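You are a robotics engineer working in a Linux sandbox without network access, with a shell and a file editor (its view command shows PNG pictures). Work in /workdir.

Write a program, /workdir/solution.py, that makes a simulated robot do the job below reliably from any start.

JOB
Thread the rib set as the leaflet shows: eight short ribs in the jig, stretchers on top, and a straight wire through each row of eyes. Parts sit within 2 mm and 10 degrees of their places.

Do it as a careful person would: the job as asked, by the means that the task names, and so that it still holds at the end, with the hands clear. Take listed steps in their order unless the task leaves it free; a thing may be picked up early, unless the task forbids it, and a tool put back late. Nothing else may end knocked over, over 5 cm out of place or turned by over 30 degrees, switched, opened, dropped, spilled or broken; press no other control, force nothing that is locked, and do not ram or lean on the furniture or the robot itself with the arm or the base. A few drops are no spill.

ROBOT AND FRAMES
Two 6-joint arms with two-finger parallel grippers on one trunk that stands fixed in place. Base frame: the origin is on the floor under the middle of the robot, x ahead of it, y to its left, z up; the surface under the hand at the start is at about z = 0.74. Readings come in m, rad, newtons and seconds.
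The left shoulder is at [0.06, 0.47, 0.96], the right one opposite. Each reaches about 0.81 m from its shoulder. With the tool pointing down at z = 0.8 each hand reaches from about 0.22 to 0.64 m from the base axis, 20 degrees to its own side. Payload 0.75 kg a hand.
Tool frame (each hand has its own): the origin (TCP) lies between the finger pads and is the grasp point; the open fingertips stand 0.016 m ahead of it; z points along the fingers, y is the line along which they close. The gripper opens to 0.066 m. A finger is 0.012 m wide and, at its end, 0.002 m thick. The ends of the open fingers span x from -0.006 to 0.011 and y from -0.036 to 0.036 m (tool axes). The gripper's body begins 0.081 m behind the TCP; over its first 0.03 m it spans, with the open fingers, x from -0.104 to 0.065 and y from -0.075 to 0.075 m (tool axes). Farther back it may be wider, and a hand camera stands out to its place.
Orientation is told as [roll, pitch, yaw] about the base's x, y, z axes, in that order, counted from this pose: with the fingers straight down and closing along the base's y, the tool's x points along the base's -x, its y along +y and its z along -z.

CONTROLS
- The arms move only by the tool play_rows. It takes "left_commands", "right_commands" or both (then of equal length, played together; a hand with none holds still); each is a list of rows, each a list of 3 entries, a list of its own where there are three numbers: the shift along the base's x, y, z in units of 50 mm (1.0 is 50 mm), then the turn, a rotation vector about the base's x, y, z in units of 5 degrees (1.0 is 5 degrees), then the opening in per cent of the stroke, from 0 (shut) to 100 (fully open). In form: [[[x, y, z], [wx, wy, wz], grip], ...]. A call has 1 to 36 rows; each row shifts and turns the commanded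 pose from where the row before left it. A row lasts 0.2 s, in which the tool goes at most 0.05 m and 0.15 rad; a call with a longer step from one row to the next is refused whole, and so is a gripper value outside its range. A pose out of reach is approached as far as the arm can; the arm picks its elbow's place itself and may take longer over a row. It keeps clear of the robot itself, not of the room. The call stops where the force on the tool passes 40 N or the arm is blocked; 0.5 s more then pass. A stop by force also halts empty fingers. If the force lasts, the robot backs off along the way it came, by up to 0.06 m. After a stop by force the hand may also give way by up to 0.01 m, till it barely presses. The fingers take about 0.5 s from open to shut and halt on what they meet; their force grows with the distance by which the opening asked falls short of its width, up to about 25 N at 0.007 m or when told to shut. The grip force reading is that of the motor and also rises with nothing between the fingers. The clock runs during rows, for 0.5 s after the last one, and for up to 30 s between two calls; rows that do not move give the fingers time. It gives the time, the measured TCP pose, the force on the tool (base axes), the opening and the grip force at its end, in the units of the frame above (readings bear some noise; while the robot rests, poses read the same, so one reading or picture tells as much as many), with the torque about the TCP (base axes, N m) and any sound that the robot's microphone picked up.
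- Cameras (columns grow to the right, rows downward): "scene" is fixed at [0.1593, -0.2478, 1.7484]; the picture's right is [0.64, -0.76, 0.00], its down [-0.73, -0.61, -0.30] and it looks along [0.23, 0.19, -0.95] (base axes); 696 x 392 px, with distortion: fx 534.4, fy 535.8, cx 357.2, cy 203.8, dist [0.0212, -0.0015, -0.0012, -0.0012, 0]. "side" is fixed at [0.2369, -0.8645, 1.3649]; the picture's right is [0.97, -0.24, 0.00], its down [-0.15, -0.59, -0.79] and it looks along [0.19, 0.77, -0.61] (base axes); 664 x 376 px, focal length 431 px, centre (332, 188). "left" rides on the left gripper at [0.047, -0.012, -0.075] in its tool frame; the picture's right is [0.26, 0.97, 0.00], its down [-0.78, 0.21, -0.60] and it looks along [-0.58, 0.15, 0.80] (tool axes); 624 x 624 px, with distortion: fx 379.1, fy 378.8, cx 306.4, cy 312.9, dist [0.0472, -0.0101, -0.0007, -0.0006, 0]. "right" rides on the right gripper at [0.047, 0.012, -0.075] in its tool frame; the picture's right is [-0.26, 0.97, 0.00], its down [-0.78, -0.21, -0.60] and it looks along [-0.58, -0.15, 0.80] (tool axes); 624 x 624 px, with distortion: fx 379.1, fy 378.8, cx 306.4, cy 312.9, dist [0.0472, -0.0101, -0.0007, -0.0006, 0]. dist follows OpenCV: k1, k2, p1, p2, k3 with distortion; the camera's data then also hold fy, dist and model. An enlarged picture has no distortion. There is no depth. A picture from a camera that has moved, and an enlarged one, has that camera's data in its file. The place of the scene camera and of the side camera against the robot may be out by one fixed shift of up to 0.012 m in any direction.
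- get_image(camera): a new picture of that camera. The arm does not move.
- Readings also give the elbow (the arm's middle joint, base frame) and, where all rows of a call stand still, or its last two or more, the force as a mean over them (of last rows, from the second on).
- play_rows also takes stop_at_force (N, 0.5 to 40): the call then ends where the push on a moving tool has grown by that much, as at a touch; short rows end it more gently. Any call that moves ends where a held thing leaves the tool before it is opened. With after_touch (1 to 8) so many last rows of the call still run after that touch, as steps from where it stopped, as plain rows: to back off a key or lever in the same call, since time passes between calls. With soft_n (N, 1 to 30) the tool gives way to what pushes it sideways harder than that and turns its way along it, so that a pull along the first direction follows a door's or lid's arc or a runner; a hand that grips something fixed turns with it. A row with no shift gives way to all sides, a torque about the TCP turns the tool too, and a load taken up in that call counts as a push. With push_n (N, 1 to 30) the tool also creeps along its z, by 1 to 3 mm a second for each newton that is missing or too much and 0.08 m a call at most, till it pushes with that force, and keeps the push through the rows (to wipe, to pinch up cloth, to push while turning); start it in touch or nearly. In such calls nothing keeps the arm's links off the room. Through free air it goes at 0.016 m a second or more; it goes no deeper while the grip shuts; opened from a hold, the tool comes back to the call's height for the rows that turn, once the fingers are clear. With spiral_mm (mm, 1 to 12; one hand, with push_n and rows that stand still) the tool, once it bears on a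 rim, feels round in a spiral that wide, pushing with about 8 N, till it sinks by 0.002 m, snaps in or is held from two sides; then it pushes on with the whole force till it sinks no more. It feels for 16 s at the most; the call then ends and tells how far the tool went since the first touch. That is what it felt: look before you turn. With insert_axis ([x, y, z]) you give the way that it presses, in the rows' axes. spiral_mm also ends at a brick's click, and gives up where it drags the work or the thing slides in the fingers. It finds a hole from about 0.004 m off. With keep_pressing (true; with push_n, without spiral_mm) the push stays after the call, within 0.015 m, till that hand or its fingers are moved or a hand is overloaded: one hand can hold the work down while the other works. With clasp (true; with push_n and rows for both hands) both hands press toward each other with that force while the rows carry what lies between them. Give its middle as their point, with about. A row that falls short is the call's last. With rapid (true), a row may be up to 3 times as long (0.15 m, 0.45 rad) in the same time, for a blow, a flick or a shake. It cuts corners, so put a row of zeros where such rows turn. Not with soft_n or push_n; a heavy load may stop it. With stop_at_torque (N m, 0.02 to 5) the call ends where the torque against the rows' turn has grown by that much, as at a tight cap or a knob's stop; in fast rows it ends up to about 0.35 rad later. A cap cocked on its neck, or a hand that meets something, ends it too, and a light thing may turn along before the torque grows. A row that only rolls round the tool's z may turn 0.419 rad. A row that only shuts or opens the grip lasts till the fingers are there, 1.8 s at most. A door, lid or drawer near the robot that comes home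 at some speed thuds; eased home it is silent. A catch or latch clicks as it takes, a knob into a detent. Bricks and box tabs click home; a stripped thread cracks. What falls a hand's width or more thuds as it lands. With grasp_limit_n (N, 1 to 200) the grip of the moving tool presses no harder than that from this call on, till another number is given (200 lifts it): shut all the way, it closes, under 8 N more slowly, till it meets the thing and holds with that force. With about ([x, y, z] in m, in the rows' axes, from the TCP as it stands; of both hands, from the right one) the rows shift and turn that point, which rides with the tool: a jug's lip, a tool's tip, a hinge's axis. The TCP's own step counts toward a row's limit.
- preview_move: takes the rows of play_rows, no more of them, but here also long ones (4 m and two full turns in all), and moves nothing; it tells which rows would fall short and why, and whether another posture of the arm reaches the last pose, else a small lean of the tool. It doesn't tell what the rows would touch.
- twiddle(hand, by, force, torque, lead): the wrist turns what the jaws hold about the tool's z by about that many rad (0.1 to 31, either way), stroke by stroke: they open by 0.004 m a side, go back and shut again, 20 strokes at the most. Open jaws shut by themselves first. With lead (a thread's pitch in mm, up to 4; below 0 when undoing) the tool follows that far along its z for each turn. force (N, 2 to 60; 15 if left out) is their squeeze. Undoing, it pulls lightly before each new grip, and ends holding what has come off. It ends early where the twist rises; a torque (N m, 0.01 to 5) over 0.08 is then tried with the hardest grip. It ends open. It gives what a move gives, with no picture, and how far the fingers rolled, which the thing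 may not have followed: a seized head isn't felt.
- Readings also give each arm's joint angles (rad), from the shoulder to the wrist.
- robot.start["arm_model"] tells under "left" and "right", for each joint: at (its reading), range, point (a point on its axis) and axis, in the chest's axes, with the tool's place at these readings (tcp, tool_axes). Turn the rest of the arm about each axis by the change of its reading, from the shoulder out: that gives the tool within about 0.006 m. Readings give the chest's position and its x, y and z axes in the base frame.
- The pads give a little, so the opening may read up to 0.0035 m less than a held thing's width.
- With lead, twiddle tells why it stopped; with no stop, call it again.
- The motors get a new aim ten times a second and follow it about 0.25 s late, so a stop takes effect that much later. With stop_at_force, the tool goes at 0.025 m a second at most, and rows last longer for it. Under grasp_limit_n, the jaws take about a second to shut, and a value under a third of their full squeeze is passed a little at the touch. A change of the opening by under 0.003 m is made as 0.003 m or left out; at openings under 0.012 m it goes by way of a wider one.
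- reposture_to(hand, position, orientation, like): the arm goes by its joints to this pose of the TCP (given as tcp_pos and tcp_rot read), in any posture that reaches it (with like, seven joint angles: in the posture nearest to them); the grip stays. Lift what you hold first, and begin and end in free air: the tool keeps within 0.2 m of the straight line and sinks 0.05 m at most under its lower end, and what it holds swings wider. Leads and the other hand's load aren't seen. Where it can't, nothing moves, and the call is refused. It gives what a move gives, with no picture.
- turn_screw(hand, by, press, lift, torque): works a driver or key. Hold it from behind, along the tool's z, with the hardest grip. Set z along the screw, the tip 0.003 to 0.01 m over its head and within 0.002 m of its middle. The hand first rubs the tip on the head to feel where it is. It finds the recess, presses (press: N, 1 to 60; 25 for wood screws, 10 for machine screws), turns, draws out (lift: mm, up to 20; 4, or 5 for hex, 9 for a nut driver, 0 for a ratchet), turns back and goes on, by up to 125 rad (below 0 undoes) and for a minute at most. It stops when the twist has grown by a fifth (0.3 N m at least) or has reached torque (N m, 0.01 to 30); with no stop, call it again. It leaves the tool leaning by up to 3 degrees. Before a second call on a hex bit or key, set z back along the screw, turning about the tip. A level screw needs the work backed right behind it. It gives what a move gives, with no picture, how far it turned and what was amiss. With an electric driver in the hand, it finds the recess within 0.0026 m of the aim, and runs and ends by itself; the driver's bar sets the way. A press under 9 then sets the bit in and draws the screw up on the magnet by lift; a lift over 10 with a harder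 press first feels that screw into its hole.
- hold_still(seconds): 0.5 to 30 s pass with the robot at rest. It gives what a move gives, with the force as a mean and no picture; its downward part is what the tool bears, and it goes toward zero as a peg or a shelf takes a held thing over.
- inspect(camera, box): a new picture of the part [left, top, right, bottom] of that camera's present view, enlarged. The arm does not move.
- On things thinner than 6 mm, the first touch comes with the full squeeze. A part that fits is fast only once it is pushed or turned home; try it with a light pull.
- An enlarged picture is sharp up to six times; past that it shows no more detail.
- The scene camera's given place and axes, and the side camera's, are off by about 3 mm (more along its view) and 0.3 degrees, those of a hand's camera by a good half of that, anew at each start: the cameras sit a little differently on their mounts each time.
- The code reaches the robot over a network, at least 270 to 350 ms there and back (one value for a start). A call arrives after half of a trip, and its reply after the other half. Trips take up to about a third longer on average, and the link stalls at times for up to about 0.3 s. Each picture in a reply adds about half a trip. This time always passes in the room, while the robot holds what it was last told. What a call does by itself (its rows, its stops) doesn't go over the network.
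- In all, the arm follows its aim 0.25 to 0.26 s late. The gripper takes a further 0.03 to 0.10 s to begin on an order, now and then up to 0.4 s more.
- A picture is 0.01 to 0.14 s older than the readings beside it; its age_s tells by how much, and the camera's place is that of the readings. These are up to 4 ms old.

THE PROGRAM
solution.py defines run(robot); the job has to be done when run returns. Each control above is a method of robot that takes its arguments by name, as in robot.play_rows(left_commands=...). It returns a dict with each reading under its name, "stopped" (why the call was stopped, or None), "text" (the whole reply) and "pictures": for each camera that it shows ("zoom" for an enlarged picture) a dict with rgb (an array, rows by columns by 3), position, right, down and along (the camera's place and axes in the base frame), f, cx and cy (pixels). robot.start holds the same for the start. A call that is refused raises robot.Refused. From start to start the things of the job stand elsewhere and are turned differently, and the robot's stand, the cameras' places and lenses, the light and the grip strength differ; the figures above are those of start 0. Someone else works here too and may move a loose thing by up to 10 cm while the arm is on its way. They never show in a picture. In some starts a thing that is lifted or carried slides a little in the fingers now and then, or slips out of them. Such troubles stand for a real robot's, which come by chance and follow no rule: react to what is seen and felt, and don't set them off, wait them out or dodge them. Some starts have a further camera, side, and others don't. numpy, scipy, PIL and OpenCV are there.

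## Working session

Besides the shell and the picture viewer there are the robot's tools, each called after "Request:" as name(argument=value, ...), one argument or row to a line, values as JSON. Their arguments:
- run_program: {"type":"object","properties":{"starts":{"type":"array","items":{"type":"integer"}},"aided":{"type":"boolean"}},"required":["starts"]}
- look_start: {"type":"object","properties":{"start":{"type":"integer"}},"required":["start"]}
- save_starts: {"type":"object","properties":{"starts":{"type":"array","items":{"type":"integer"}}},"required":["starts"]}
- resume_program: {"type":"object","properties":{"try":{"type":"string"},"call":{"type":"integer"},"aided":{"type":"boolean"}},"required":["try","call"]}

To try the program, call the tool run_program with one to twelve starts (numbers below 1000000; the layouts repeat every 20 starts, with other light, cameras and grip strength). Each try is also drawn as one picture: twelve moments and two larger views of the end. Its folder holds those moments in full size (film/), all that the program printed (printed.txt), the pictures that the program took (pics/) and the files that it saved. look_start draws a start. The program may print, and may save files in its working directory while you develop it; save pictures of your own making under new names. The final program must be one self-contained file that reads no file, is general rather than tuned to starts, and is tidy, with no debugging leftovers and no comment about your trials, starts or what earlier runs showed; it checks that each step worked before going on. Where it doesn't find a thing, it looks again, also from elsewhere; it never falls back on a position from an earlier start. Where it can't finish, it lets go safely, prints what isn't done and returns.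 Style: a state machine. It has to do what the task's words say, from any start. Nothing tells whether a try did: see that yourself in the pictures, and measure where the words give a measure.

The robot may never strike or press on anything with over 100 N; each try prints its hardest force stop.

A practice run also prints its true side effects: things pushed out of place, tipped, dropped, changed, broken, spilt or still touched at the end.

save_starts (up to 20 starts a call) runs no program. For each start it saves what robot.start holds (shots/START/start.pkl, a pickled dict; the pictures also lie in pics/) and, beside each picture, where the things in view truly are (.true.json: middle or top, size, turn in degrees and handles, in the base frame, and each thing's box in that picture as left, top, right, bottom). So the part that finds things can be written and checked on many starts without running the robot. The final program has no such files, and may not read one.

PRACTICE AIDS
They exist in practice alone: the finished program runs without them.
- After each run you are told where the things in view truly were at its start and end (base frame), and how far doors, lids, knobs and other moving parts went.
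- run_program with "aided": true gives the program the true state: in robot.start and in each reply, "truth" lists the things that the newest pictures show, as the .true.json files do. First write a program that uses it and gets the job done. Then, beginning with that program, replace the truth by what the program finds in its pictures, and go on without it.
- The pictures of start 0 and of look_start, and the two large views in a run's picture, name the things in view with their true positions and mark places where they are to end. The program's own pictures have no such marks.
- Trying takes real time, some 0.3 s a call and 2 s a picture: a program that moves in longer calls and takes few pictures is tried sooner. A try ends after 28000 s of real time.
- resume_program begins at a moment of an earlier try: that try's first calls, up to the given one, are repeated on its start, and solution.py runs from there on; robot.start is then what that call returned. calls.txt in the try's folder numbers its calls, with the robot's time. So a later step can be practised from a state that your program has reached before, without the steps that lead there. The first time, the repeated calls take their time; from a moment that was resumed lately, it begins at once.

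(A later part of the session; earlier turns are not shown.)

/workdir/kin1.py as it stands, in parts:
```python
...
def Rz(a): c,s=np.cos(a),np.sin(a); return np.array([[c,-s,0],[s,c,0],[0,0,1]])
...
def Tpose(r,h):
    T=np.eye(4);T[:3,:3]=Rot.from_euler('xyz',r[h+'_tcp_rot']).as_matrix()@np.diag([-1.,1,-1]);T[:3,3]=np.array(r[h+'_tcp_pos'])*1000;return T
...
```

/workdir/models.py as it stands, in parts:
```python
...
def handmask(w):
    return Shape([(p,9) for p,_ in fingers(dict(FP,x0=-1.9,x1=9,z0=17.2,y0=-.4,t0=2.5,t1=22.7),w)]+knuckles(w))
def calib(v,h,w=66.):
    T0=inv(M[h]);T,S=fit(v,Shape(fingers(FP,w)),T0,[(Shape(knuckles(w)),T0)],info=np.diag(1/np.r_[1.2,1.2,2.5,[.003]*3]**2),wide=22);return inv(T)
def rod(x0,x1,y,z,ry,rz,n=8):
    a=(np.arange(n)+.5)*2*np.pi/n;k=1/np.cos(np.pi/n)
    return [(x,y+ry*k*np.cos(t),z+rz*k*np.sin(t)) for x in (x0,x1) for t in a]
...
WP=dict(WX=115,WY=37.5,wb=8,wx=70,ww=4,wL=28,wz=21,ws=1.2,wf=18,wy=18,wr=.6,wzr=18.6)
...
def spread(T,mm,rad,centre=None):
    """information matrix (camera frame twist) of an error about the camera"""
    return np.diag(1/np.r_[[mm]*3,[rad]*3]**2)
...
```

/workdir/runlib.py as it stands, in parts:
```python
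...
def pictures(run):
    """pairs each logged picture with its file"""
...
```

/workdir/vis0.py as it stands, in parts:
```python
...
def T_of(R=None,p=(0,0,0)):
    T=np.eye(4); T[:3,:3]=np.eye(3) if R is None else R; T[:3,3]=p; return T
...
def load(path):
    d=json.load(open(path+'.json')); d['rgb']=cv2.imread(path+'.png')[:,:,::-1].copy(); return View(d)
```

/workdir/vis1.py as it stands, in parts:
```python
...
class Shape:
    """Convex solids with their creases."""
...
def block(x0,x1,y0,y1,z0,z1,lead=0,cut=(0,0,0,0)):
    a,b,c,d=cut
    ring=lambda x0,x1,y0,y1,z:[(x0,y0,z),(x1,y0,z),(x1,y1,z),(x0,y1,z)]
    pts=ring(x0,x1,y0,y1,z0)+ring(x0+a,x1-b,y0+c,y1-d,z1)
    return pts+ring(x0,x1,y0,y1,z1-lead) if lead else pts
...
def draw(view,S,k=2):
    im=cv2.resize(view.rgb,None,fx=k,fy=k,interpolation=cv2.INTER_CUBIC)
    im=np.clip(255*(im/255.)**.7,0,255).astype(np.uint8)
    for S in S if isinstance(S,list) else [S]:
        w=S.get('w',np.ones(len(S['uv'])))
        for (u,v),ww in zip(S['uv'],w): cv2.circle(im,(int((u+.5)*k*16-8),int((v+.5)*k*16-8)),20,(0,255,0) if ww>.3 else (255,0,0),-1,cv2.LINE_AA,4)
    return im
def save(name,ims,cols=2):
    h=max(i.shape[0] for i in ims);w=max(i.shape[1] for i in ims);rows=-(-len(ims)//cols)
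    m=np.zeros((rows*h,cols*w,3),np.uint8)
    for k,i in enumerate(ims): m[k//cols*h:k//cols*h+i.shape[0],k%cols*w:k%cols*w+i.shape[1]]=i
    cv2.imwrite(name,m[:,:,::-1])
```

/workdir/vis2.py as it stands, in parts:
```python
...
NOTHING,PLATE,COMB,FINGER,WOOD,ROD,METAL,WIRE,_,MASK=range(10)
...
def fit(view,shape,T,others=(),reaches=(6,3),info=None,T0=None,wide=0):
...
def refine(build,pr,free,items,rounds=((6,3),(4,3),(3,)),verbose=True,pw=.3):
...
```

View /workdir/start0/pics/000_scene.png

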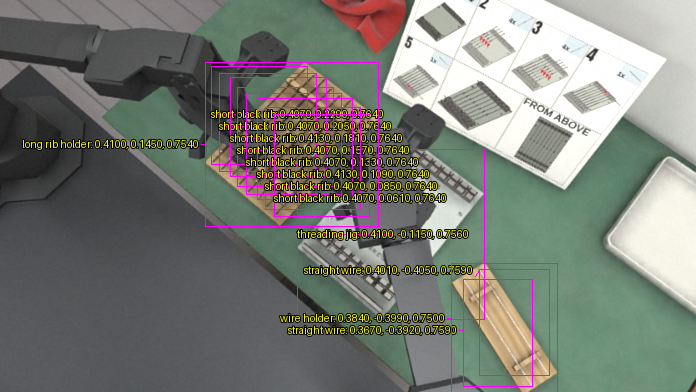

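```bash
cd /workdir; cat solution.py runlib.py fing4.py an6.py err1.py mont.py plot.py; ls runs/004_start3 | head -30; ls runs/004_start3/pics | wc -l; ls runs/004_start3/pics | tail -40; cat shots/3/pics/000_scene.true.json | head -c 2500
```

```text
import numpy as np, pickle, time
from scipy.spatial.transform import Rotation as Rot
R0=np.diag([-1.,1,-1])
def rpy(r,p,y): return Rot.from_euler('xyz',np.radians([r,p,y])).as_matrix()@R0
class Dev:
    def __init__(s,robot):
        s.robot=robot; s.last=robot.start; s.grip={'left':100,'right':100}; s.log=[]
        s.cmd={h:s.pose(h) for h in ('left','right')}
        s.n=0
    def pose(s,h):
        return np.array(s.last[h+'_tcp_pos']), Rot.from_euler('xyz',s.last[h+'_tcp_rot']).as_matrix()@R0
    def rec(s,kind,r,**kw):
        s.n+=1
        s.log.append(dict(n=s.n,kind=kind,r={k:v for k,v in r.items() if k!='pictures'},cmd={h:(c[0].copy(),c[1].copy()) for h,c in s.cmd.items()},**kw))
    def save(s): pickle.dump(s.log,open('log.pkl','wb'))
    def rows(s,h,rows,**kw):
        r=s.robot.play_rows(**{h+'_commands':rows},**kw); s.last=r; s.rec('rows',r,h=h,rows=rows)
        if r['stopped']: print('STOP',r['stopped'])
        return r
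    def goto(s,h,p=None,R=None,grip=None,step=0.03,astep=0.1,still=0,**kw):
        p0,Rc=s.cmd[h]
        p=p0 if p is None else np.array(p,float); R=Rc if R is None else R
        if grip is not None: s.grip[h]=grip
        d=p-p0; w=Rot.from_matrix(R@Rc.T).as_rotvec()
        n=int(max(1,np.ceil(np.linalg.norm(d)/step),np.ceil(np.linalg.norm(w)/astep)))
        rows=[[list(map(float,d/n/0.05)),list(map(float,np.degrees(w)/n/5)),s.grip[h]]]*n+[[[0,0,0],[0,0,0],s.grip[h]]]*still
        s.cmd[h]=(p.copy(),R.copy())
        for i in range(0,len(rows),36): r=s.rows(h,rows[i:i+36],**kw)
        return r
    def err(s,h):
        p,R=s.pose(h); pc,Rc=s.cmd[h]
        return np.round((p-pc)*1000,1), np.round(np.degrees(Rot.from_matrix(R@Rc.T).as_rotvec()),2)
    def pic(s,cam,tag=''):
        r=s.robot.get_image(camera=cam); s.rec('pic',r,cam=cam,tag=tag); print(s.n,'pic',cam,tag); return r['pictures'][cam]
    def zoom(s,cam,box,tag=''):
        r=s.robot.inspect(camera=cam,box=[int(b) for b in box]); s.rec('zoom',r,cam=cam,tag=tag,box=box); print(s.n,'zoom',cam,tag); return r['pictures']['zoom']
    def campose(s,h):
        p,R=s.pose(h); sg=1 if h=='right' else -1
        C=np.array([[-0.26*sg,0.97,0],[-0.78,-0.21*sg,-0.6],[-0.58,-0.15*sg,0.8]]).T
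        return p+R@np.array([0.047,0.012*sg,-0.075]),R@C
    def zoom_at(s,h,X,half=80,tag=''):
        c,C=s.campose(h); q=C.T@(np.array(X)-c); u=379*q[0]/q[2]+306; v=379*q[1]/q[2]+313
        u=np.clip(u,half,624-half); v=np.clip(v,half,624-half)
        return s.zoom(h,[u-half,v-half,u+half,v+half],tag)
import numpy as np
from scipy.spatial.transform import Rotation as Rot
SH={'left':np.array([60,470,960.]),'right':np.array([60,-470,960.])}
def Rz(a): c,s=np.cos(a),np.sin(a); return np.array([[c,-s,0],[s,c,0],[0,0,1]])
def Ry(a): c,s=np.cos(a),np.sin(a); return np.array([[c,0,s],[0,1,0],[-s,0,c]])
def Rx(a): c,s=np.cos(a),np.sin(a); return np.array([[1,0,0],[0,c,-s],[0,s,c]])
def FK(h,q):
    R=Rz(q[0])@Ry(q[1]);p=SH[h]+R@(59.55,0,300);R=R@Ry(q[2]);p=p+R[:,2]*300
    R=R@Rz(q[3])@Ry(q[4])@Rz(q[5]);T=np.eye(4);T[:3,:3]=R;T[:3,3]=p+R[:,2]*199.75;return T
def IK(h,T):
    w=T[:3,3]-T[:3,2]*199.75-SH[h];a=np.arctan2(w[1],w[0]);r=np.hypot(w[0],w[1]);d=np.hypot(r,w[2])
    l=np.hypot(59.55,300);o=np.arctan2(59.55,300);k=(d*d-l*l-300**2)/(2*l*300)
    if abs(k)>1: return None
    g=np.arccos(k);b=np.arctan2(r,w[2])-np.arctan2(300*np.sin(g),l+300*k)-o;c=g+o
    M=(Rz(a)@Ry(b+c)).T@T[:3,:3]
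    return np.array([a,b,c,np.arctan2(M[1,2],M[0,2]),np.arccos(M[2,2]),np.arctan2(M[2,1],-M[2,0])])
def Tpose(r,h):
    T=np.eye(4);T[:3,:3]=Rot.from_euler('xyz',r[h+'_tcp_rot']).as_matrix()@np.diag([-1.,1,-1]);T[:3,3]=np.array(r[h+'_tcp_pos'])*1000;return T
def Tmake(p,R):
    T=np.eye(4);T[:3,:3]=R;T[:3,3]=p;return T
def run(robot):
    d=Dev(robot); rng=np.random.default_rng(1)
    def go(h,p,R,**k):
        assert IK(h,Tmake(np.array(p)*1000,R)) is not None and IK(h,Tmake(np.array(p)*1000,R))[2]>.4,(h,p)
        d.goto(h,p,R,still=1,**k)
    def goq(h,q,still=1):
        T=FK(h,q); d.goto(h,T[:3,3]/1000,T[:3,:3],still=still)
    def loop(h,pics):
        q0=IK(h,Tmake(d.cmd[h][0]*1000,d.cmd[h][1]))
        seq=list(range(1,13))+list(range(11,-13,-1))+list(range(-11,1))
        for i,s in enumerate(seq):
            goq(h,q0+s*np.array([.002,-.002,-.002,.004,.004,.004]))
            if pics and i%3==2: d.pic(h,'loop')
        for i in range(40):
            goq(h,q0+rng.uniform(-1,1,6)*np.array([.02,.015,.015,.04,.04,.04]),still=i%2)
            if pics and i%4==3: d.pic(h,'rand')
        goq(h,q0)
        for i in range(3):
            r=robot.hold_still(seconds=4); d.last=r; d.rec('hold',r,h=h)
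    go('right',[0.33,-0.3,1.0],rpy(0,0,0))
    go('left',[0.40,0.07,0.83],rpy(0,-10,0)); d.pic('left','jig'); loop('left',True)
    for g in (100,75,50,25,10,0):
        d.goto('left',grip=g,still=4); d.pic('left','finger %d'%g); print(d.last['left_gripper_width'],d.last['left_finger_force'])
        if g in (50,10,0): d.zoom('left',[250,130,450,330],'finger %d'%g)
    d.goto('left',grip=100,still=4); d.zoom('left',[60,130,260,330],'finger 100'); d.zoom('left',[330,190,530,390],'finger 100')
    for p,a in (([0.33,0.05,0.85],(0,0,0)),([0.45,0.1,0.83],(0,0,0)),([0.42,0.0,0.83],(0,-30,0)),([0.38,0.05,0.84],(0,0,-90)),([0.38,0.08,0.84],(0,0,-170)),([0.33,0.08,0.82],(0,0,-170)),([0.38,0.05,0.84],(0,0,-90)),([0.3,0.12,0.82],(0,-15,-90)),([0.35,0.08,0.9],(0,0,0)),([0.27,0.08,0.82],(0,0,0))):
        go('left',p,rpy(*a)); d.pic('left','jig')
    for p,a in (([0.33,0.28,0.95],(0,0,0)),([0.30,0.25,0.83],(0,0,0)),([0.41,0.26,0.81],(0,0,0)),([0.5,0.33,0.81],(0,0,0)),([0.42,0.40,0.83],(0,-10,-90)),([0.33,0.42,0.79],(0,-25,-90)),([0.49,0.42,0.79],(0,-25,-90)),([0.41,0.33,0.88],(0,0,0))):
        go('left',p,rpy(*a)); d.pic('left','holder')
    go('left',[0.33,0.35,1.0],rpy(0,0,0))
    go('right',[0.40,-0.03,0.83],rpy(0,-20,0)); d.pic('right','jig'); loop('right',True)
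    for g in (100,75,50,25,10,0):
        d.goto('right',grip=g,still=4); d.pic('right','finger %d'%g); print(d.last['right_gripper_width'],d.last['right_finger_force'])
    d.goto('right',grip=100,still=3)
    for p,a in (([0.30,-0.04,0.85],(0,0,0)),([0.27,-0.08,0.82],(0,-10,90)),([0.5,-0.1,0.82],(0,-15,90)),([0.4,-0.05,0.86],(0,0,90)),([0.4,-0.05,0.86],(0,0,0))):
        go('right',p,rpy(*a)); d.pic('right','jig')
    for p,a in (([0.37,-0.24,0.9],(0,0,-24)),([0.39,-0.24,0.81],(0,-10,-24)),([0.39,-0.28,0.84],(0,0,66)),([0.37,-0.36,0.80],(0,-20,66)),([0.43,-0.19,0.80],(0,0,66)),([0.43,-0.19,0.9],(0,0,66))):
        go('right',p,rpy(*a)); d.pic('right','wireholder')
    d.save()
import pickle,glob,os
from vis1 import *
def pictures(run):
    """pairs each logged picture with its file"""
    L=pickle.load(open(f'{run}/log.pkl','rb'));F=[f[:-4] for f in sorted(glob.glob(f'{run}/pics/*.png'),key=lambda f:int(os.path.basename(f).split('_')[0])) if not os.path.basename(f).startswith('000')]
    out=[];last=None;k=0
    for e in L:
        if e['kind'] in('pic','zoom'): out.append(dict(e,file=F[k],read=last));k+=1
        else: last=e['r']
    return out
from fing2 import *
def fingers(p,w):
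    S=[]
    for s in (-1,1):
        L=45;y=w/2+p['y0'];z=p['z0']
        S.append(([(x,s*yy,z) for x in (p['x0'],p['x1']) for yy in (y,y+p['t0'])]+[(p['x0']-p['a0'],s*(y+p['y1']),z-L),(p['x0']-p['a0'],s*(y+p['t1']),z-L),(p['x1']+p['a1'],s*(y+p['y2']),z-L),(p['x1']+p['a2'],s*(y+p['t1']),z-L)],3))
    return S
def knuckles(w):
    S=[]
    for s in (-1,1):
        y=w/2
        S.append(([(x,s*yy,z) for x,z in ((17,-26),(23,-38),(26,-48),(26,-70),(-22,-70),(-13,-26)) for yy in (y+(16-z)*.07,y+34)],9))
    return Shape(S)
if __name__=='__main__':
  pr=dict(x0=0,x1=10,z0=16,y0=0,y1=3.5,y2=5,t0=1.3,t1=20.5,a0=13,a1=9,a2=9)
  P=[p for p in pictures('runs/004_start3') if p['tag'].startswith('finger') and p['tag']!='finger 0']
  items=[]
  for p in P:
    v=load(p['file']);h=p['cam'];w=p['read'][h+'_gripper_width']*1000;T=inv(M[h])
    items.append(dict(view=v,T=T,T0=T,args=(w,),others=[(knuckles(w),T)],info=np.diag(1/np.r_[[1.]*3,[.003]*3]**2),h=h,name=p['file'][-9:]))
  for s in range(20):
    st=pickle.load(open(f'shots/{s}/start.pkl','rb'))
    for h in ('left','right'):
        v=View(st['pictures'][h]);T=inv(M[h]);w=66.
        items.append(dict(view=v,T=T,T0=T,args=(w,),others=[(knuckles(w),T)],info=np.diag(1/np.r_[[1.]*3,[.003]*3]**2),h=h,name=s,given=inv(Tpose(st,h))@v.T))
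  refine(fingers,pr,list(pr),items,((12,6),(6,),(6,),(6,4),(4,),(4,),(4,),(4,)),pw=.3)
  D=[]
  for it in items:
    m=inv(it['T']);h=it['h'];D.append(m[:3,3]-M[h][:3,3])
    if 'given' not in it or it['name']<6: print(it['name'],h,m[:3,3]-M[h][:3,3],np.degrees(logT(m@inv(M[h]))[3:]),it['given'][:3,3]-M[h][:3,3] if 'given' in it else '',round(it['S']['w'].mean(),2))
  D=np.array(D[-40:]);print(D[::2].mean(0),D[1::2].mean(0),D.std(0))
  save('tmp/m.png',[draw(it['view'],[it['S']],1) for it in items[:7]+items[15:17]],3)
  print({k:round(float(v),2) for k,v in pr.items()})
import pickle,numpy as np
from kin1 import *
from scipy.optimize import least_squares
np.set_printoptions(precision=1,suppress=True,linewidth=170)
R0=np.diag([-1.,1,-1])
def grav(h,q):
    T=FK(h,q);rad=np.array([np.cos(q[0]),np.sin(q[0]),0]);u=np.sin(q[1]+.196);f=np.sin(q[1]+q[2]);t=T[:3,2]@rad
    J=JAC(h,q);return u,f,t,-J[2,3]/200,-J[2,4]/200
for run,s in (('runs/004_start3',3),('runs/003_start0',0)):
  L=pickle.load(open(run+'/log.pkl','rb'));st=pickle.load(open(f'shots/{s}/start.pkl','rb'))
  for h in ('left','right'):
    E=[e for e in L if e.get('h')==h and e['kind']=='rows']
    if run.endswith('0'): E=E[:12]
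    if len(E)<8: continue
    T0=Tpose(st,h);qr=np.array([IK(h,Tpose(e['r'],h)) for e in E]);G=np.array([grav(h,q) for q in qr])
    def res(x,ret=False):
        out=[];qprev=IK(h,T0);D=[]
        Rfix=T0[:3,:3].T@R0
        qc=np.array([IK(h,Tmake(e['cmd'][h][0]*1000+x[:3],e['cmd'][h][1]@Rfix)) for e in E])
        for e,q,c,g in zip(E,qr,qc,G):
            u,f,t,w3,w4=g;b=np.array([0,x[3]*u+x[4]*f+x[5]*t,x[6]*f+x[7]*t,x[8]*w3,x[9]*w4,0])/1000;fr=x[10:16]/1000
            lo,hi=c+b-fr,c+b+fr;pred=np.clip(qprev,lo,hi);out.append((q-pred)*1000);qprev=q
        return np.array(out) if ret else np.r_[np.ravel(out),(x[3:10]-[8,8,3,15,5,5,5])/10]
    r=least_squares(res,np.r_[0,0,8,8,8,3,15,5,5,5,4,13,8,4,4,5],loss='soft_l1',f_scale=3)
    print(run,h,'off',r.x[:3],'sag',r.x[3:10],'fric',r.x[10:],'sd',res(r.x,True).std(0),T0[:3,3]+r.x[:3]);print(res(r.x,True)[-14:])
from models import *
from kin1 import *
from plot import panel
hm=handmask(66.);sh=Shape(jig(JP));hs=Shape(holder(dict(RP,**HP)))
P=pictures('runs/004_start3')
mount={h:calib(load([p for p in P if p['tag']=='finger 100' and p['cam']==h][0]['file']),h) for h in M}
Tj=T_of(None,(410,35,740.5));Th=T_of(None,(410,295,740.4));out=[]
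for p in P:
    if p['tag'] in('jig','loop','rand','holder'):
        s,To=(hs,Th) if p['tag']=='holder' else (sh,Tj)
        v=load(p['file']);h=p['cam'];Tr=Tpose(p['read'],h);T=inv(Tr@mount[h])@To;o=[(hm,inv(mount[h]))]
        T,S=fit(v,s,T,o,wide=50,info=spread(T,6,.04));T,S=fit(v,s,T,o,wide=12,info=spread(T,3,.01));T,S=fit(v,s,T,o,(3,))
        Tt=To@inv(T)@inv(mount[h]);qt=IK(h,Tt);qr=IK(h,Tr);qc=IK(h,Tmake(p['cmd'][h][0]*1000,p['cmd'][h][1]))
        e=np.r_[Tt[:3,3]-Tr[:3,3],np.degrees(Rot.from_matrix(Tt[:3,:3]@Tr[:3,:3].T).as_rotvec())]
        out.append(dict(h=h,tag=p['tag'],Tt=Tt,Tr=Tr,qt=qt,qr=qr,qc=qc,e=e,n=p['n']))
        print(h[0],p['tag'],round(S['w'].mean(),2),e,((qt-qr+np.pi)%(2*np.pi)-np.pi)*1000//1,(qr-qc)*1000//1,qr if p['tag'] in('jig','holder') else '')
pickle.dump(out,open('tmp/err1.pkl','wb'))
import sys
from PIL import Image, ImageDraw
def mont(files,out,cols=2,rot=0,size=None):
    ims=[Image.open(f).convert('RGB') for f in files]
    if rot: ims=[i.rotate(rot,expand=True) for i in ims]
    if size: ims=[i.resize((size,int(i.height*size/i.width)),Image.LANCZOS) for i in ims]
    W=max(i.width for i in ims);H=max(i.height for i in ims)
    rows=(len(ims)+cols-1)//cols
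    m=Image.new('RGB',(W*cols,H*rows))
    for k,i in enumerate(ims):
        m.paste(i,((k%cols)*W,(k//cols)*H))
        ImageDraw.Draw(m).text(((k%cols)*W+3,(k//cols)*H+3),files[k].split('/')[-1],fill=(255,255,0))
    m.save(out)
if __name__=='__main__':
    import argparse
    p=argparse.ArgumentParser();p.add_argument('files',nargs='+');p.add_argument('-o',default='tmp/m.png');p.add_argument('-c',type=int,default=2);p.add_argument('-r',type=int,default=0);p.add_argument('-s',type=int)
    a=p.parse_args();mont(a.files,a.o,a.c,a.r,a.s)
import numpy as np, cv2
COL=[(200,0,0),(0,130,0),(0,0,220),(200,120,0),(150,0,150),(0,150,150)]
def panel(series,title='',W=600,H=260,dots=True):
    im=np.full((H,W,3),255,np.uint8)
    series=[(np.arange(len(s)),np.asarray(s,float)) if not isinstance(s,tuple) else (np.asarray(s[0],float),np.asarray(s[1],float)) for s in series]
    xs=np.concatenate([s[0] for s in series]);ys=np.concatenate([s[1] for s in series])
    x0,x1,y0,y1=np.nanmin(xs),np.nanmax(xs)+1e-9,np.nanmin(ys),np.nanmax(ys)+1e-9
    X=lambda x:(45+(x-x0)/(x1-x0)*(W-55)).astype(int);Y=lambda y:(H-20-(y-y0)/(y1-y0)*(H-40)).astype(int)
    def ticks(a,b):
        st=10**np.floor(np.log10((b-a)/3));st*= 5 if (b-a)/st>20 else 2 if (b-a)/st>9 else 1
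        return np.arange(np.ceil(a/st)*st,b,st)
    for t in ticks(y0,y1): y=int(Y(np.array(t)));cv2.line(im,(45,y),(W,y),(225,)*3);cv2.putText(im,'%g'%round(t,6),(2,y+4),0,.38,(0,0,0))
    for t in ticks(x0,x1): x=int(X(np.array(t)));cv2.line(im,(x,15),(x,H-20),(225,)*3);cv2.putText(im,'%g'%round(t,6),(x-8,H-5),0,.38,(0,0,0))
    for k,(x,y) in enumerate(series):
        p=np.c_[X(x),Y(y)].astype(np.int32);cv2.polylines(im,[p],False,COL[k%6],1,cv2.LINE_AA)
        if dots:
            for q in p: cv2.circle(im,tuple(map(int,q)),2,COL[k%6],-1)
    cv2.putText(im,title,(50,12),0,.45,(0,0,0));return im
calls.txt
film
film.png
log.pkl
pics
printed.txt
solution.py
208
320_right.json
320_right.png
326_right.json
326_right.png
331_right.json
331_right.png
338_right.json
338_right.png
340_right.json
340_right.png
342_right.json
342_right.png
344_right.json
344_right.png
346_right.json
346_right.png
348_right.json
348_right.png
352_right.json
352_right.png
354_right.json
354_right.png
356_right.json
356_right.png
358_right.json
358_right.png
360_right.json
360_right.png
362_right.json
362_right.png
365_right.json
365_right.png
367_right.json
367_right.png
369_right.json
369_right.png
371_right.json
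371_right.png
373_right.json
373_right.png
{"time_s": 0.0, "things": [{"name": "threading jig", "centre": [0.41, 0.035, 0.756], "size": [0.21, 0.32, 0.032], "yaw": -90.0, "tilt": 0, "foot_top_z": [0.74, 0.772], "box": [305, 117, 458, 304]}, {"name": "short black rib", "centre": [0.407, 0.379, 0.764], "size": [0.004, 0.283, 0.012], "yaw": -90.0, "tilt": 0, "foot_top_z": [0.758, 0.77], "box": [188, 87, 243, 220]}, {"name": "short black rib", "centre": [0.407, 0.355, 0.764], "size": [0.004, 0.283, 0.012], "yaw": -90.0, "tilt": 0, "foot_top_z": [0.758, 0.77], "box": [200, 91, 254, 224]}, {"name": "short black rib", "centre": [0.413, 0.331, 0.764], "size": [0.004, 0.283, 0.012], "yaw": 90.0, "tilt": 0, "foot_top_z": [0.758, 0.77], "box": [213, 92, 266, 225]}, {"name": "short black rib", "centre": [0.407, 0.307, 0.764], "size": [0.004, 0.283, 0.012], "yaw": -90.0, "tilt": 0, "foot_top_z": [0.758, 0.77], "box": [224, 98, 276, 231]}, {"name": "short black rib", "centre": [0.407, 0.283, 0.764], "size": [0.004, 0.283, 0.012], "yaw": -90.0, "tilt": 0, "foot_top_z": [0.758, 0.77], "box": [235, 102, 288, 236]}, {"name": "short black rib", "centre": [0.413, 0.259, 0.764], "size": [0.004, 0.283, 0.012], "yaw": 90.0, "tilt": 0, "foot_top_z": [0.758, 0.77], "box": [248, 103, 300, 236]}, {"name": "short black rib", "centre": [0.407, 0.235, 0.764], "size": [0.004, 0.283, 0.012], "yaw": -90.0, "tilt": 0, "foot_top_z": [0.758, 0.77], "box": [259, 109, 311, 244]}, {"name": "short black rib", "centre": [0.407, 0.211, 0.764], "size": [0.004, 0.283, 0.012], "yaw": -90.0, "tilt": 0, "foot_top_z": [0.758, 0.77], "box": [270, 113, 321, 248]}, {"name": "straight wire", "centre": [0.423, -0.251, 0.759], "size": [0.22, 0.001, 0.001], "yaw": -114.0, "tilt": 0, "foot_top_z": [0.758, 0.759], "box": [485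, 209, 576, 286]}, {"name": "straight wire", "centre": [0.39, -0.237, 0.759], "size": [0.22, 0.001, 0.001], "yaw": -114.0, "tilt": 0, "foot_top_z": [0.758, 0.759], "box": [473, 222, 564, 301]}, {"name": "long rib holder", "centre": [0.41, 0.295, 0.754], "size": [0.205, 0.3, 0.029], "yaw": -90.0, "tilt": 0, "foot_top_z": [0.74, 0.769], "box": [181, 82, 332, 254]}, {"name": "wire holder", "centre": [0.407, -0.244, 0.75], "size": [0.23, 0.075, 0.021], "yaw": -114.0, "tilt": 0, "foot_top_z": [0.74, 0.761], "box": [462, 200, 581, 310]}]}
```

```bash
cd /workdir; python3 -c "
import cv2,numpy as np
ims=[cv2.imread(f'shots/{n}/pics/000_{h}.png') for n in (0,3,8) for h in ('left','right')]
m=np.vstack([np.hstack(ims[0::2]),np.hstack(ims[1::2])]);cv2.imwrite('tmp/m.png',cv2.resize(m,None,fx=.8,fy=.8,interpolation=cv2.INTER_AREA))"
```

```text
(no output)
```

View /workdir/tmp/m.png

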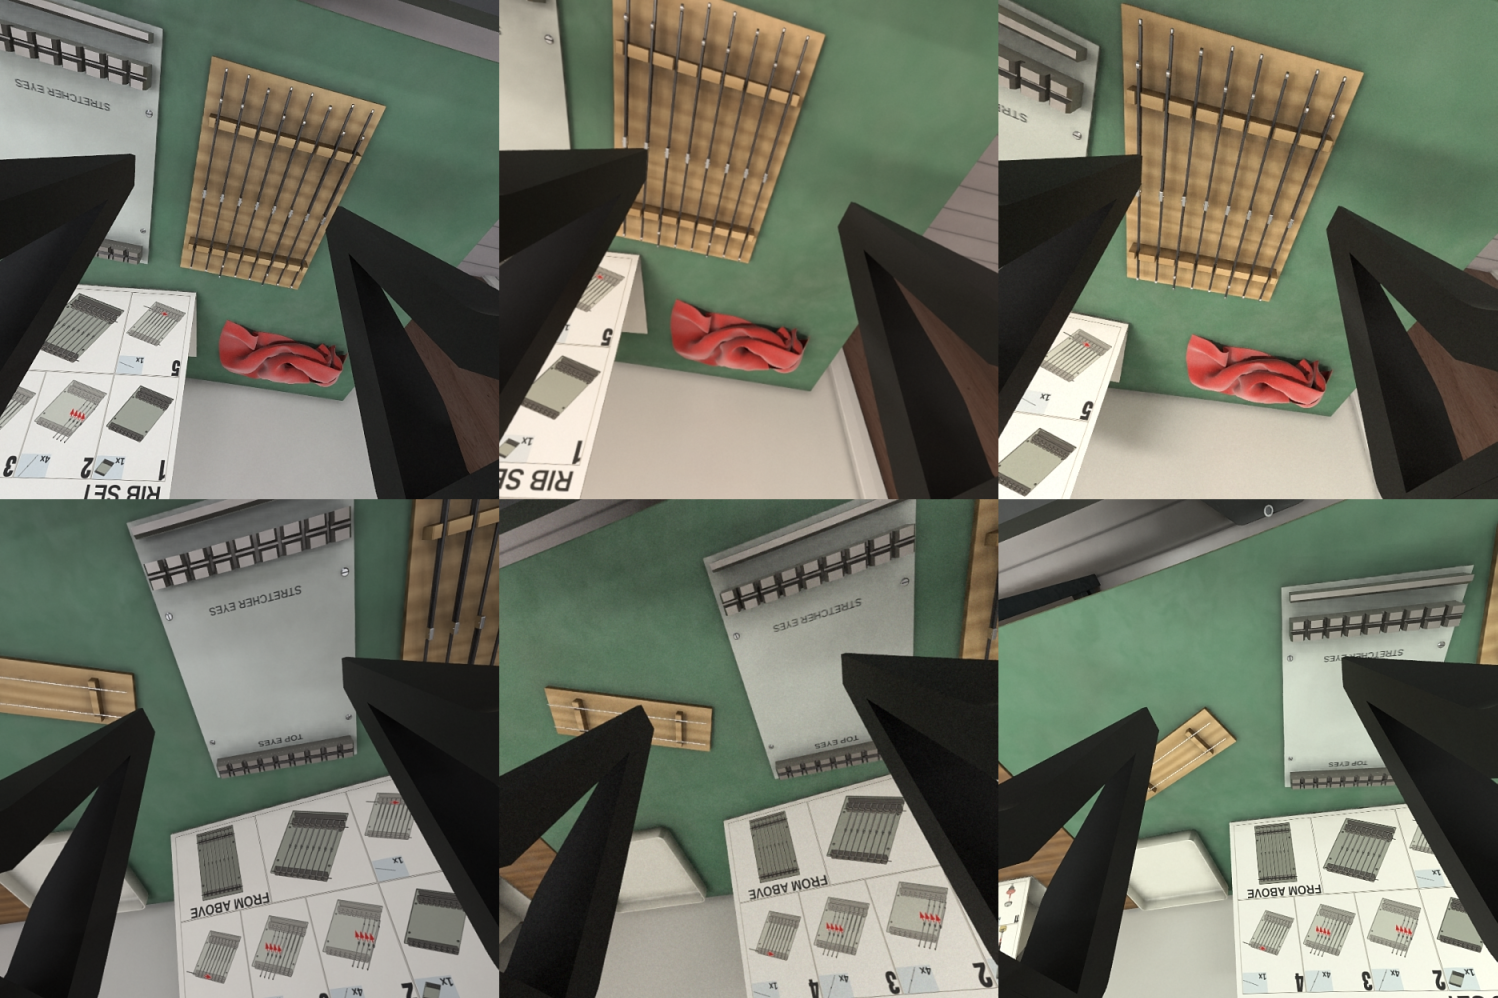

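```bash
cd /workdir; python3 mont.py runs/004_start3/pics/{362,365,367,369,371,373}_right.png -c 3 -o tmp/m.png; cat fing2.py | head -12; cat runs/004_start3/calls.txt | head -20; cat runs/004_start3/printed.txt | tail -5
```

```text
from shapefit import *
from runlib import *
from kin1 import Tpose
np.set_printoptions(precision=2,suppress=True,linewidth=170)
M=pickle.load(open('tmp/mount.pkl','rb'))
def fingers(p,w):
    S=[]
    for s in (-1,1):
        L=50;y=w/2+p['y0'];z=p['z0']
        S.append(([(x,s*yy,z) for x in (p['x0'],p['x1']) for yy in (y,y+p['t0'])]+[(x,s*yy,z-L) for x in (p['x0']-p['a0'],p['x1']+p['a1']) for yy in (y+p['y1'],y+p['t1'])],3))
    return S
def knuckles(w):
1 2.9 s play_rows
2 6.5 s play_rows
3 6.8 s get_image
4 8.3 s play_rows
5 9.7 s play_rows
6 11.0 s play_rows
7 11.3 s get_image
8 12.8 s play_rows
9 14.0 s play_rows
10 15.3 s play_rows
11 15.7 s get_image
12 17.2 s play_rows
13 18.5 s play_rows
14 19.9 s play_rows
15 20.2 s get_image
16 21.9 s play_rows
17 23.1 s play_rows
18 24.5 s play_rows
19 25.0 s get_image
20 26.4 s play_rows
323 pic right wireholder
325 pic right wireholder
327 pic right wireholder
329 pic right wireholder
331 pic right wireholder
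```

View /workdir/tmp/m.png

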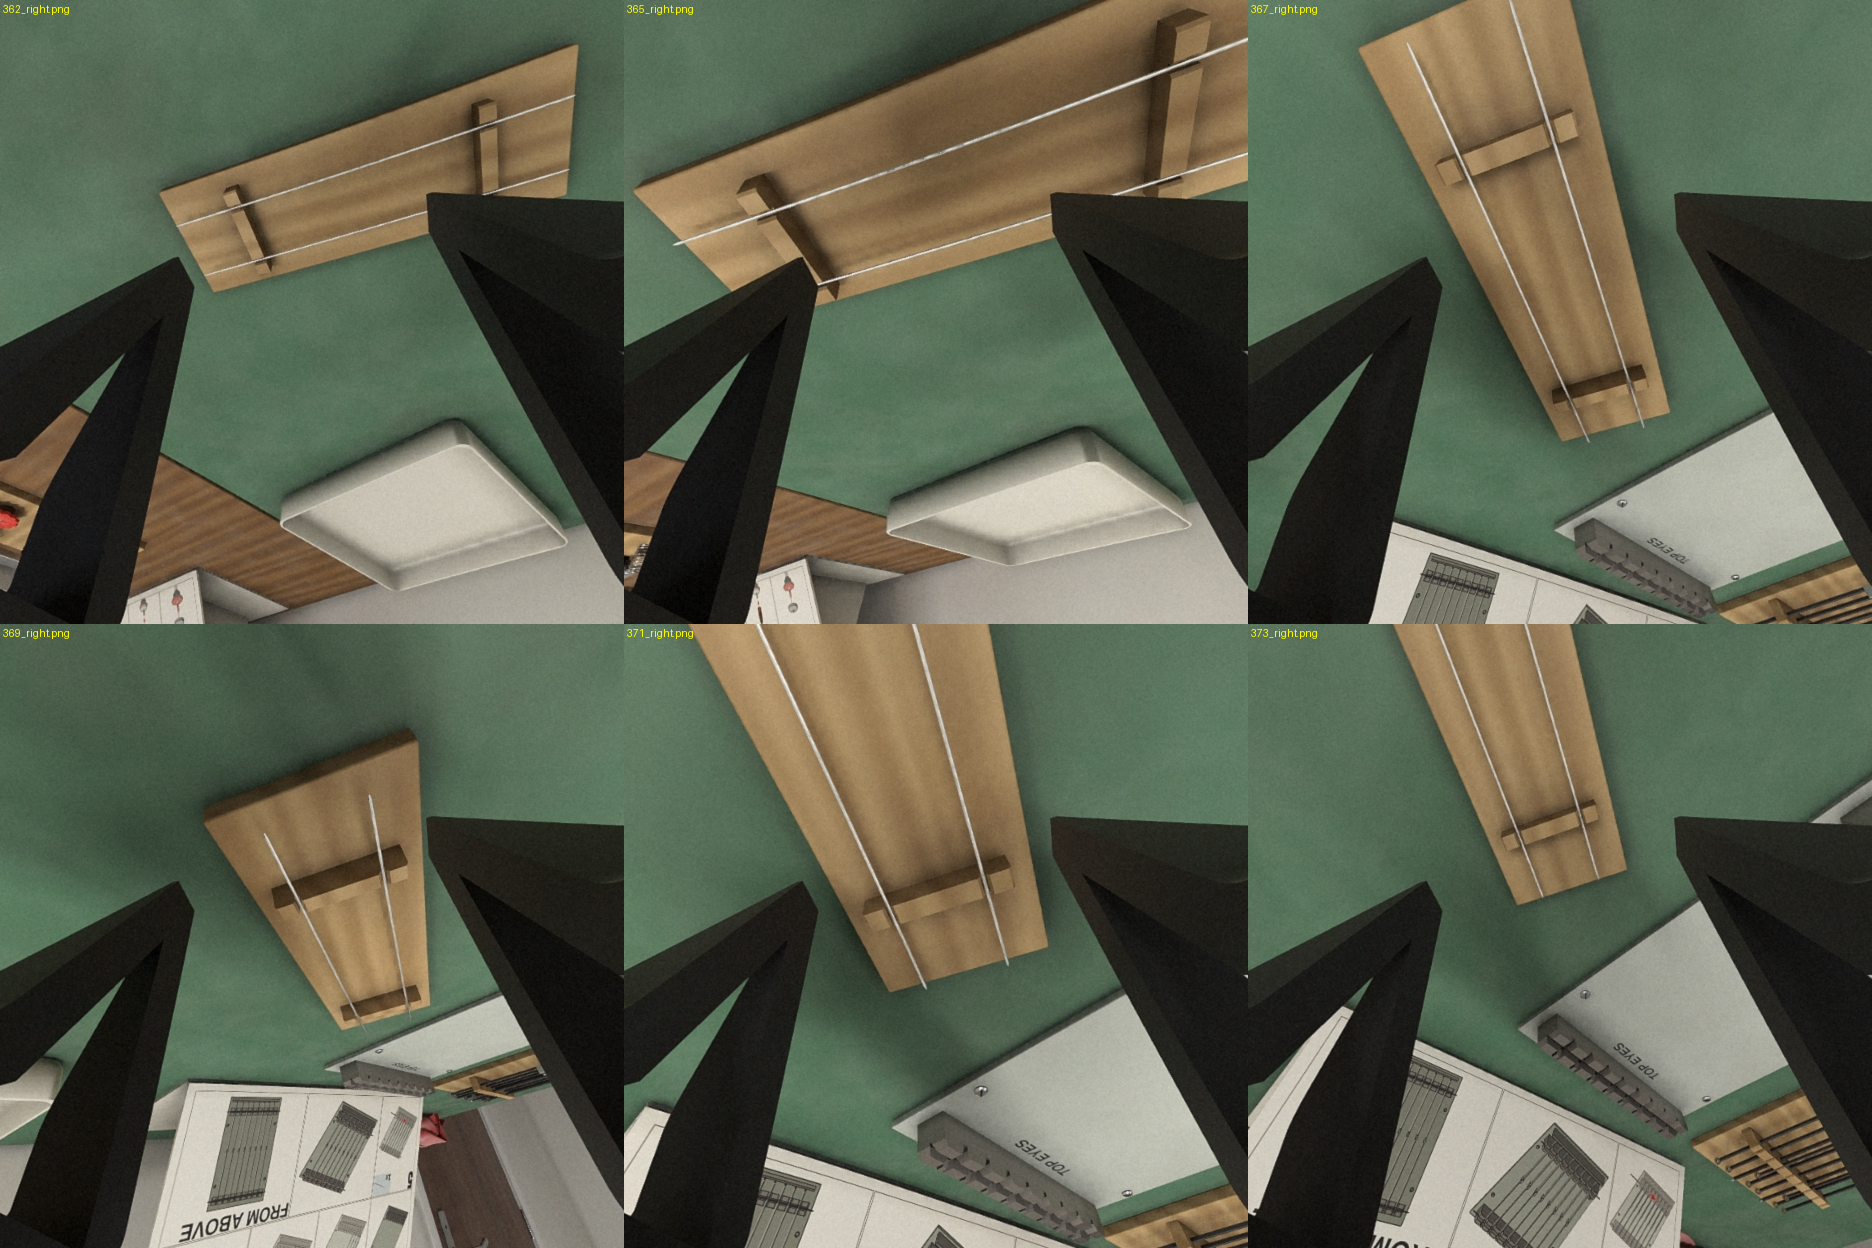

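```bash
cd /workdir; python3 -c "
import cv2,numpy as np
def c(n,x,y,w=150,k=5):
    im=cv2.imread(f'runs/004_start3/pics/{n}_right.png')[max(0,y-w//2):max(0,y-w//2)+w,x-w//2:x-w//2+w];return cv2.resize(im,None,fx=k,fy=k,interpolation=cv2.INTER_CUBIC)
m=np.vstack([np.hstack([c(365,545,70,150),c(365,150,230)]),np.hstack([c(369,340,260),c(371,312,268)])]);cv2.imwrite('tmp/m.png',np.clip(255*(m/255.)**.75,0,255).astype('uint8'))"
```

```text
(no output)
```

View /workdir/tmp/m.png

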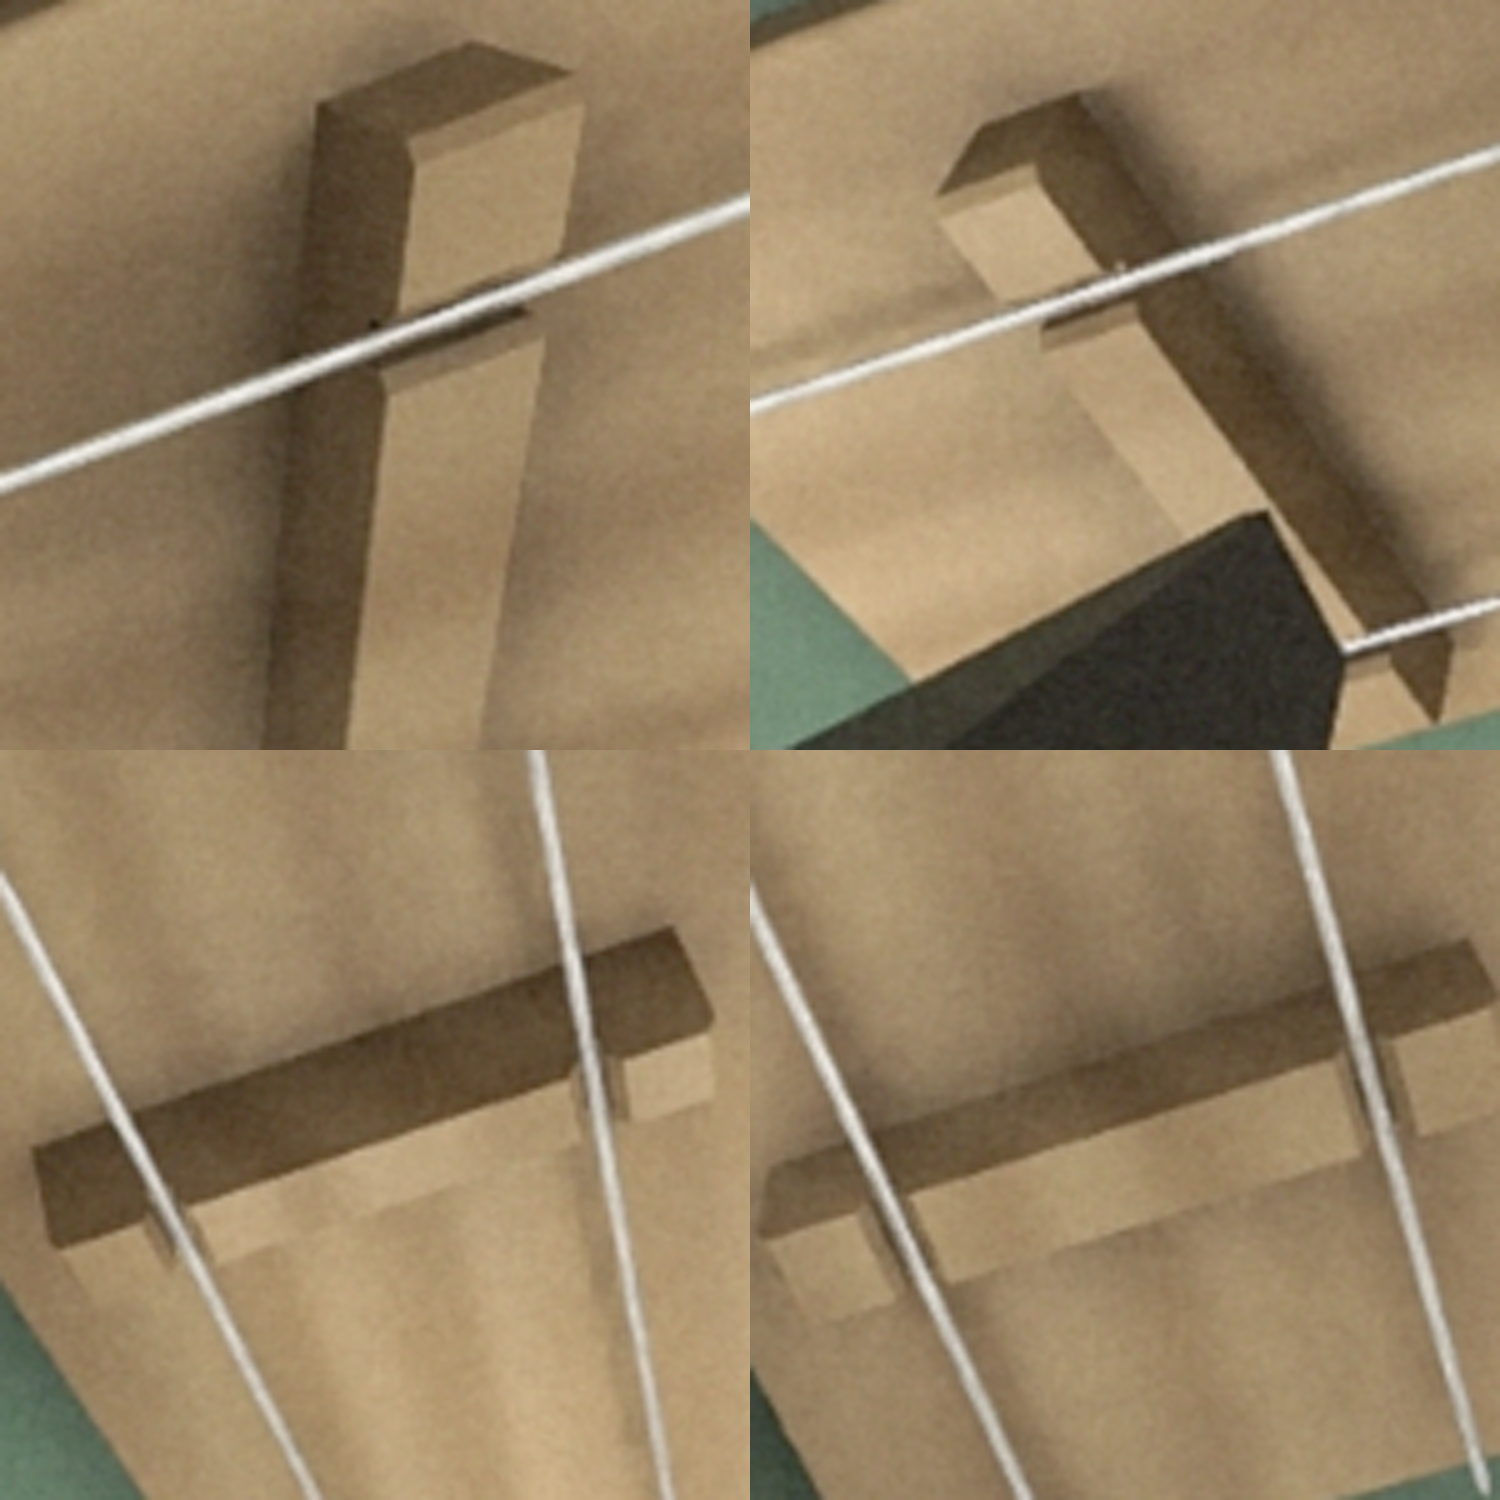

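```bash
cd /workdir; cat > wh1.py <<'EOF'
from models import *
from kin1 import *
hm=handmask(66.)
def wireholder(p,wires=(1,1)):
    S=[(block(-p['WX'],p['WX'],-p['WY'],p['WY'],0,p['wb']),WOOD)];ys=np.array([-1,1])*p['wy']
    for x in (-p['wx'],p['wx']):
        S.append((block(x-p['ww'],x+p['ww'],-p['wL'],p['wL'],p['wb'],p['wf']),WOOD))
        for a,b in zip(np.r_[-p['wL'],ys+p['ws']],np.r_[ys-p['ws'],p['wL']]): S.append((block(x-p['ww'],x+p['ww'],a,b,p['wf'],p['wz'],1.3,(0,0,1.1,1.1)),WOOD))
    for y,s in zip(ys,wires):
        if s: S.append((rod(-108,108,y,p['wzr'],p['wr'],p['wr']),WIRE))
    return S
WP.update(wx=68,ws=.9)
P=pictures('runs/004_start3')
mount={h:calib(load([p for p in P if p['tag']=='finger 100' and p['cam']==h][0]['file']),h) for h in M}
To=T_of(Rz(np.radians(-114)),(407,-244,740));items=[]
for p in P:
    if p['tag']=='wireholder':
        v=load(p['file']);h=p['cam'];Tr=Tpose(p['read'],h);T=inv(Tr@mount[h])@To;o=[(hm,inv(mount[h]))];s=Shape(wireholder(WP))
        T,S=fit(v,s,T,o,wide=50,info=spread(T,6,.04));T,S=fit(v,s,T,o,wide=12,info=spread(T,3,.01));print(S['w'].mean())
        items.append(dict(view=v,T=T,others=o))
refine(wireholder,WP,[k for k in WP if k not in('WX','wf')],items,((12,6),(8,),(6,),(6,4),(4,),(4,),(3,),(3,)))
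save('tmp/m.png',[draw(it['view'],[it['S']],1) for it in items],3)
EOF
python3 wh1.py
```

```text
0.7904140826179622
0.6775978905384508
0.842828021034466
0.755644269181847
0.7789178144868913
0.8079282590103646
w 0.788 step 0.877 | w 0.872 step 0.249 | w 0.84 step 0.181 | w 0.814 step 0.063 | w 0.815 step 0.059 | w 0.816 step 0.061 | w 0.819 step 0.043 | w 0.821 step 0.02 | 
WY=37.95(0.09), wb=8.02(0.23), wx=69.19(0.11), ww=4.26(0.13), wL=28.18(0.14), wz=20.39(0.29), ws=1.07(0.12), wy=18.11(0.07), wr=0.57(0.02), wzr=18.99(0.32)
```

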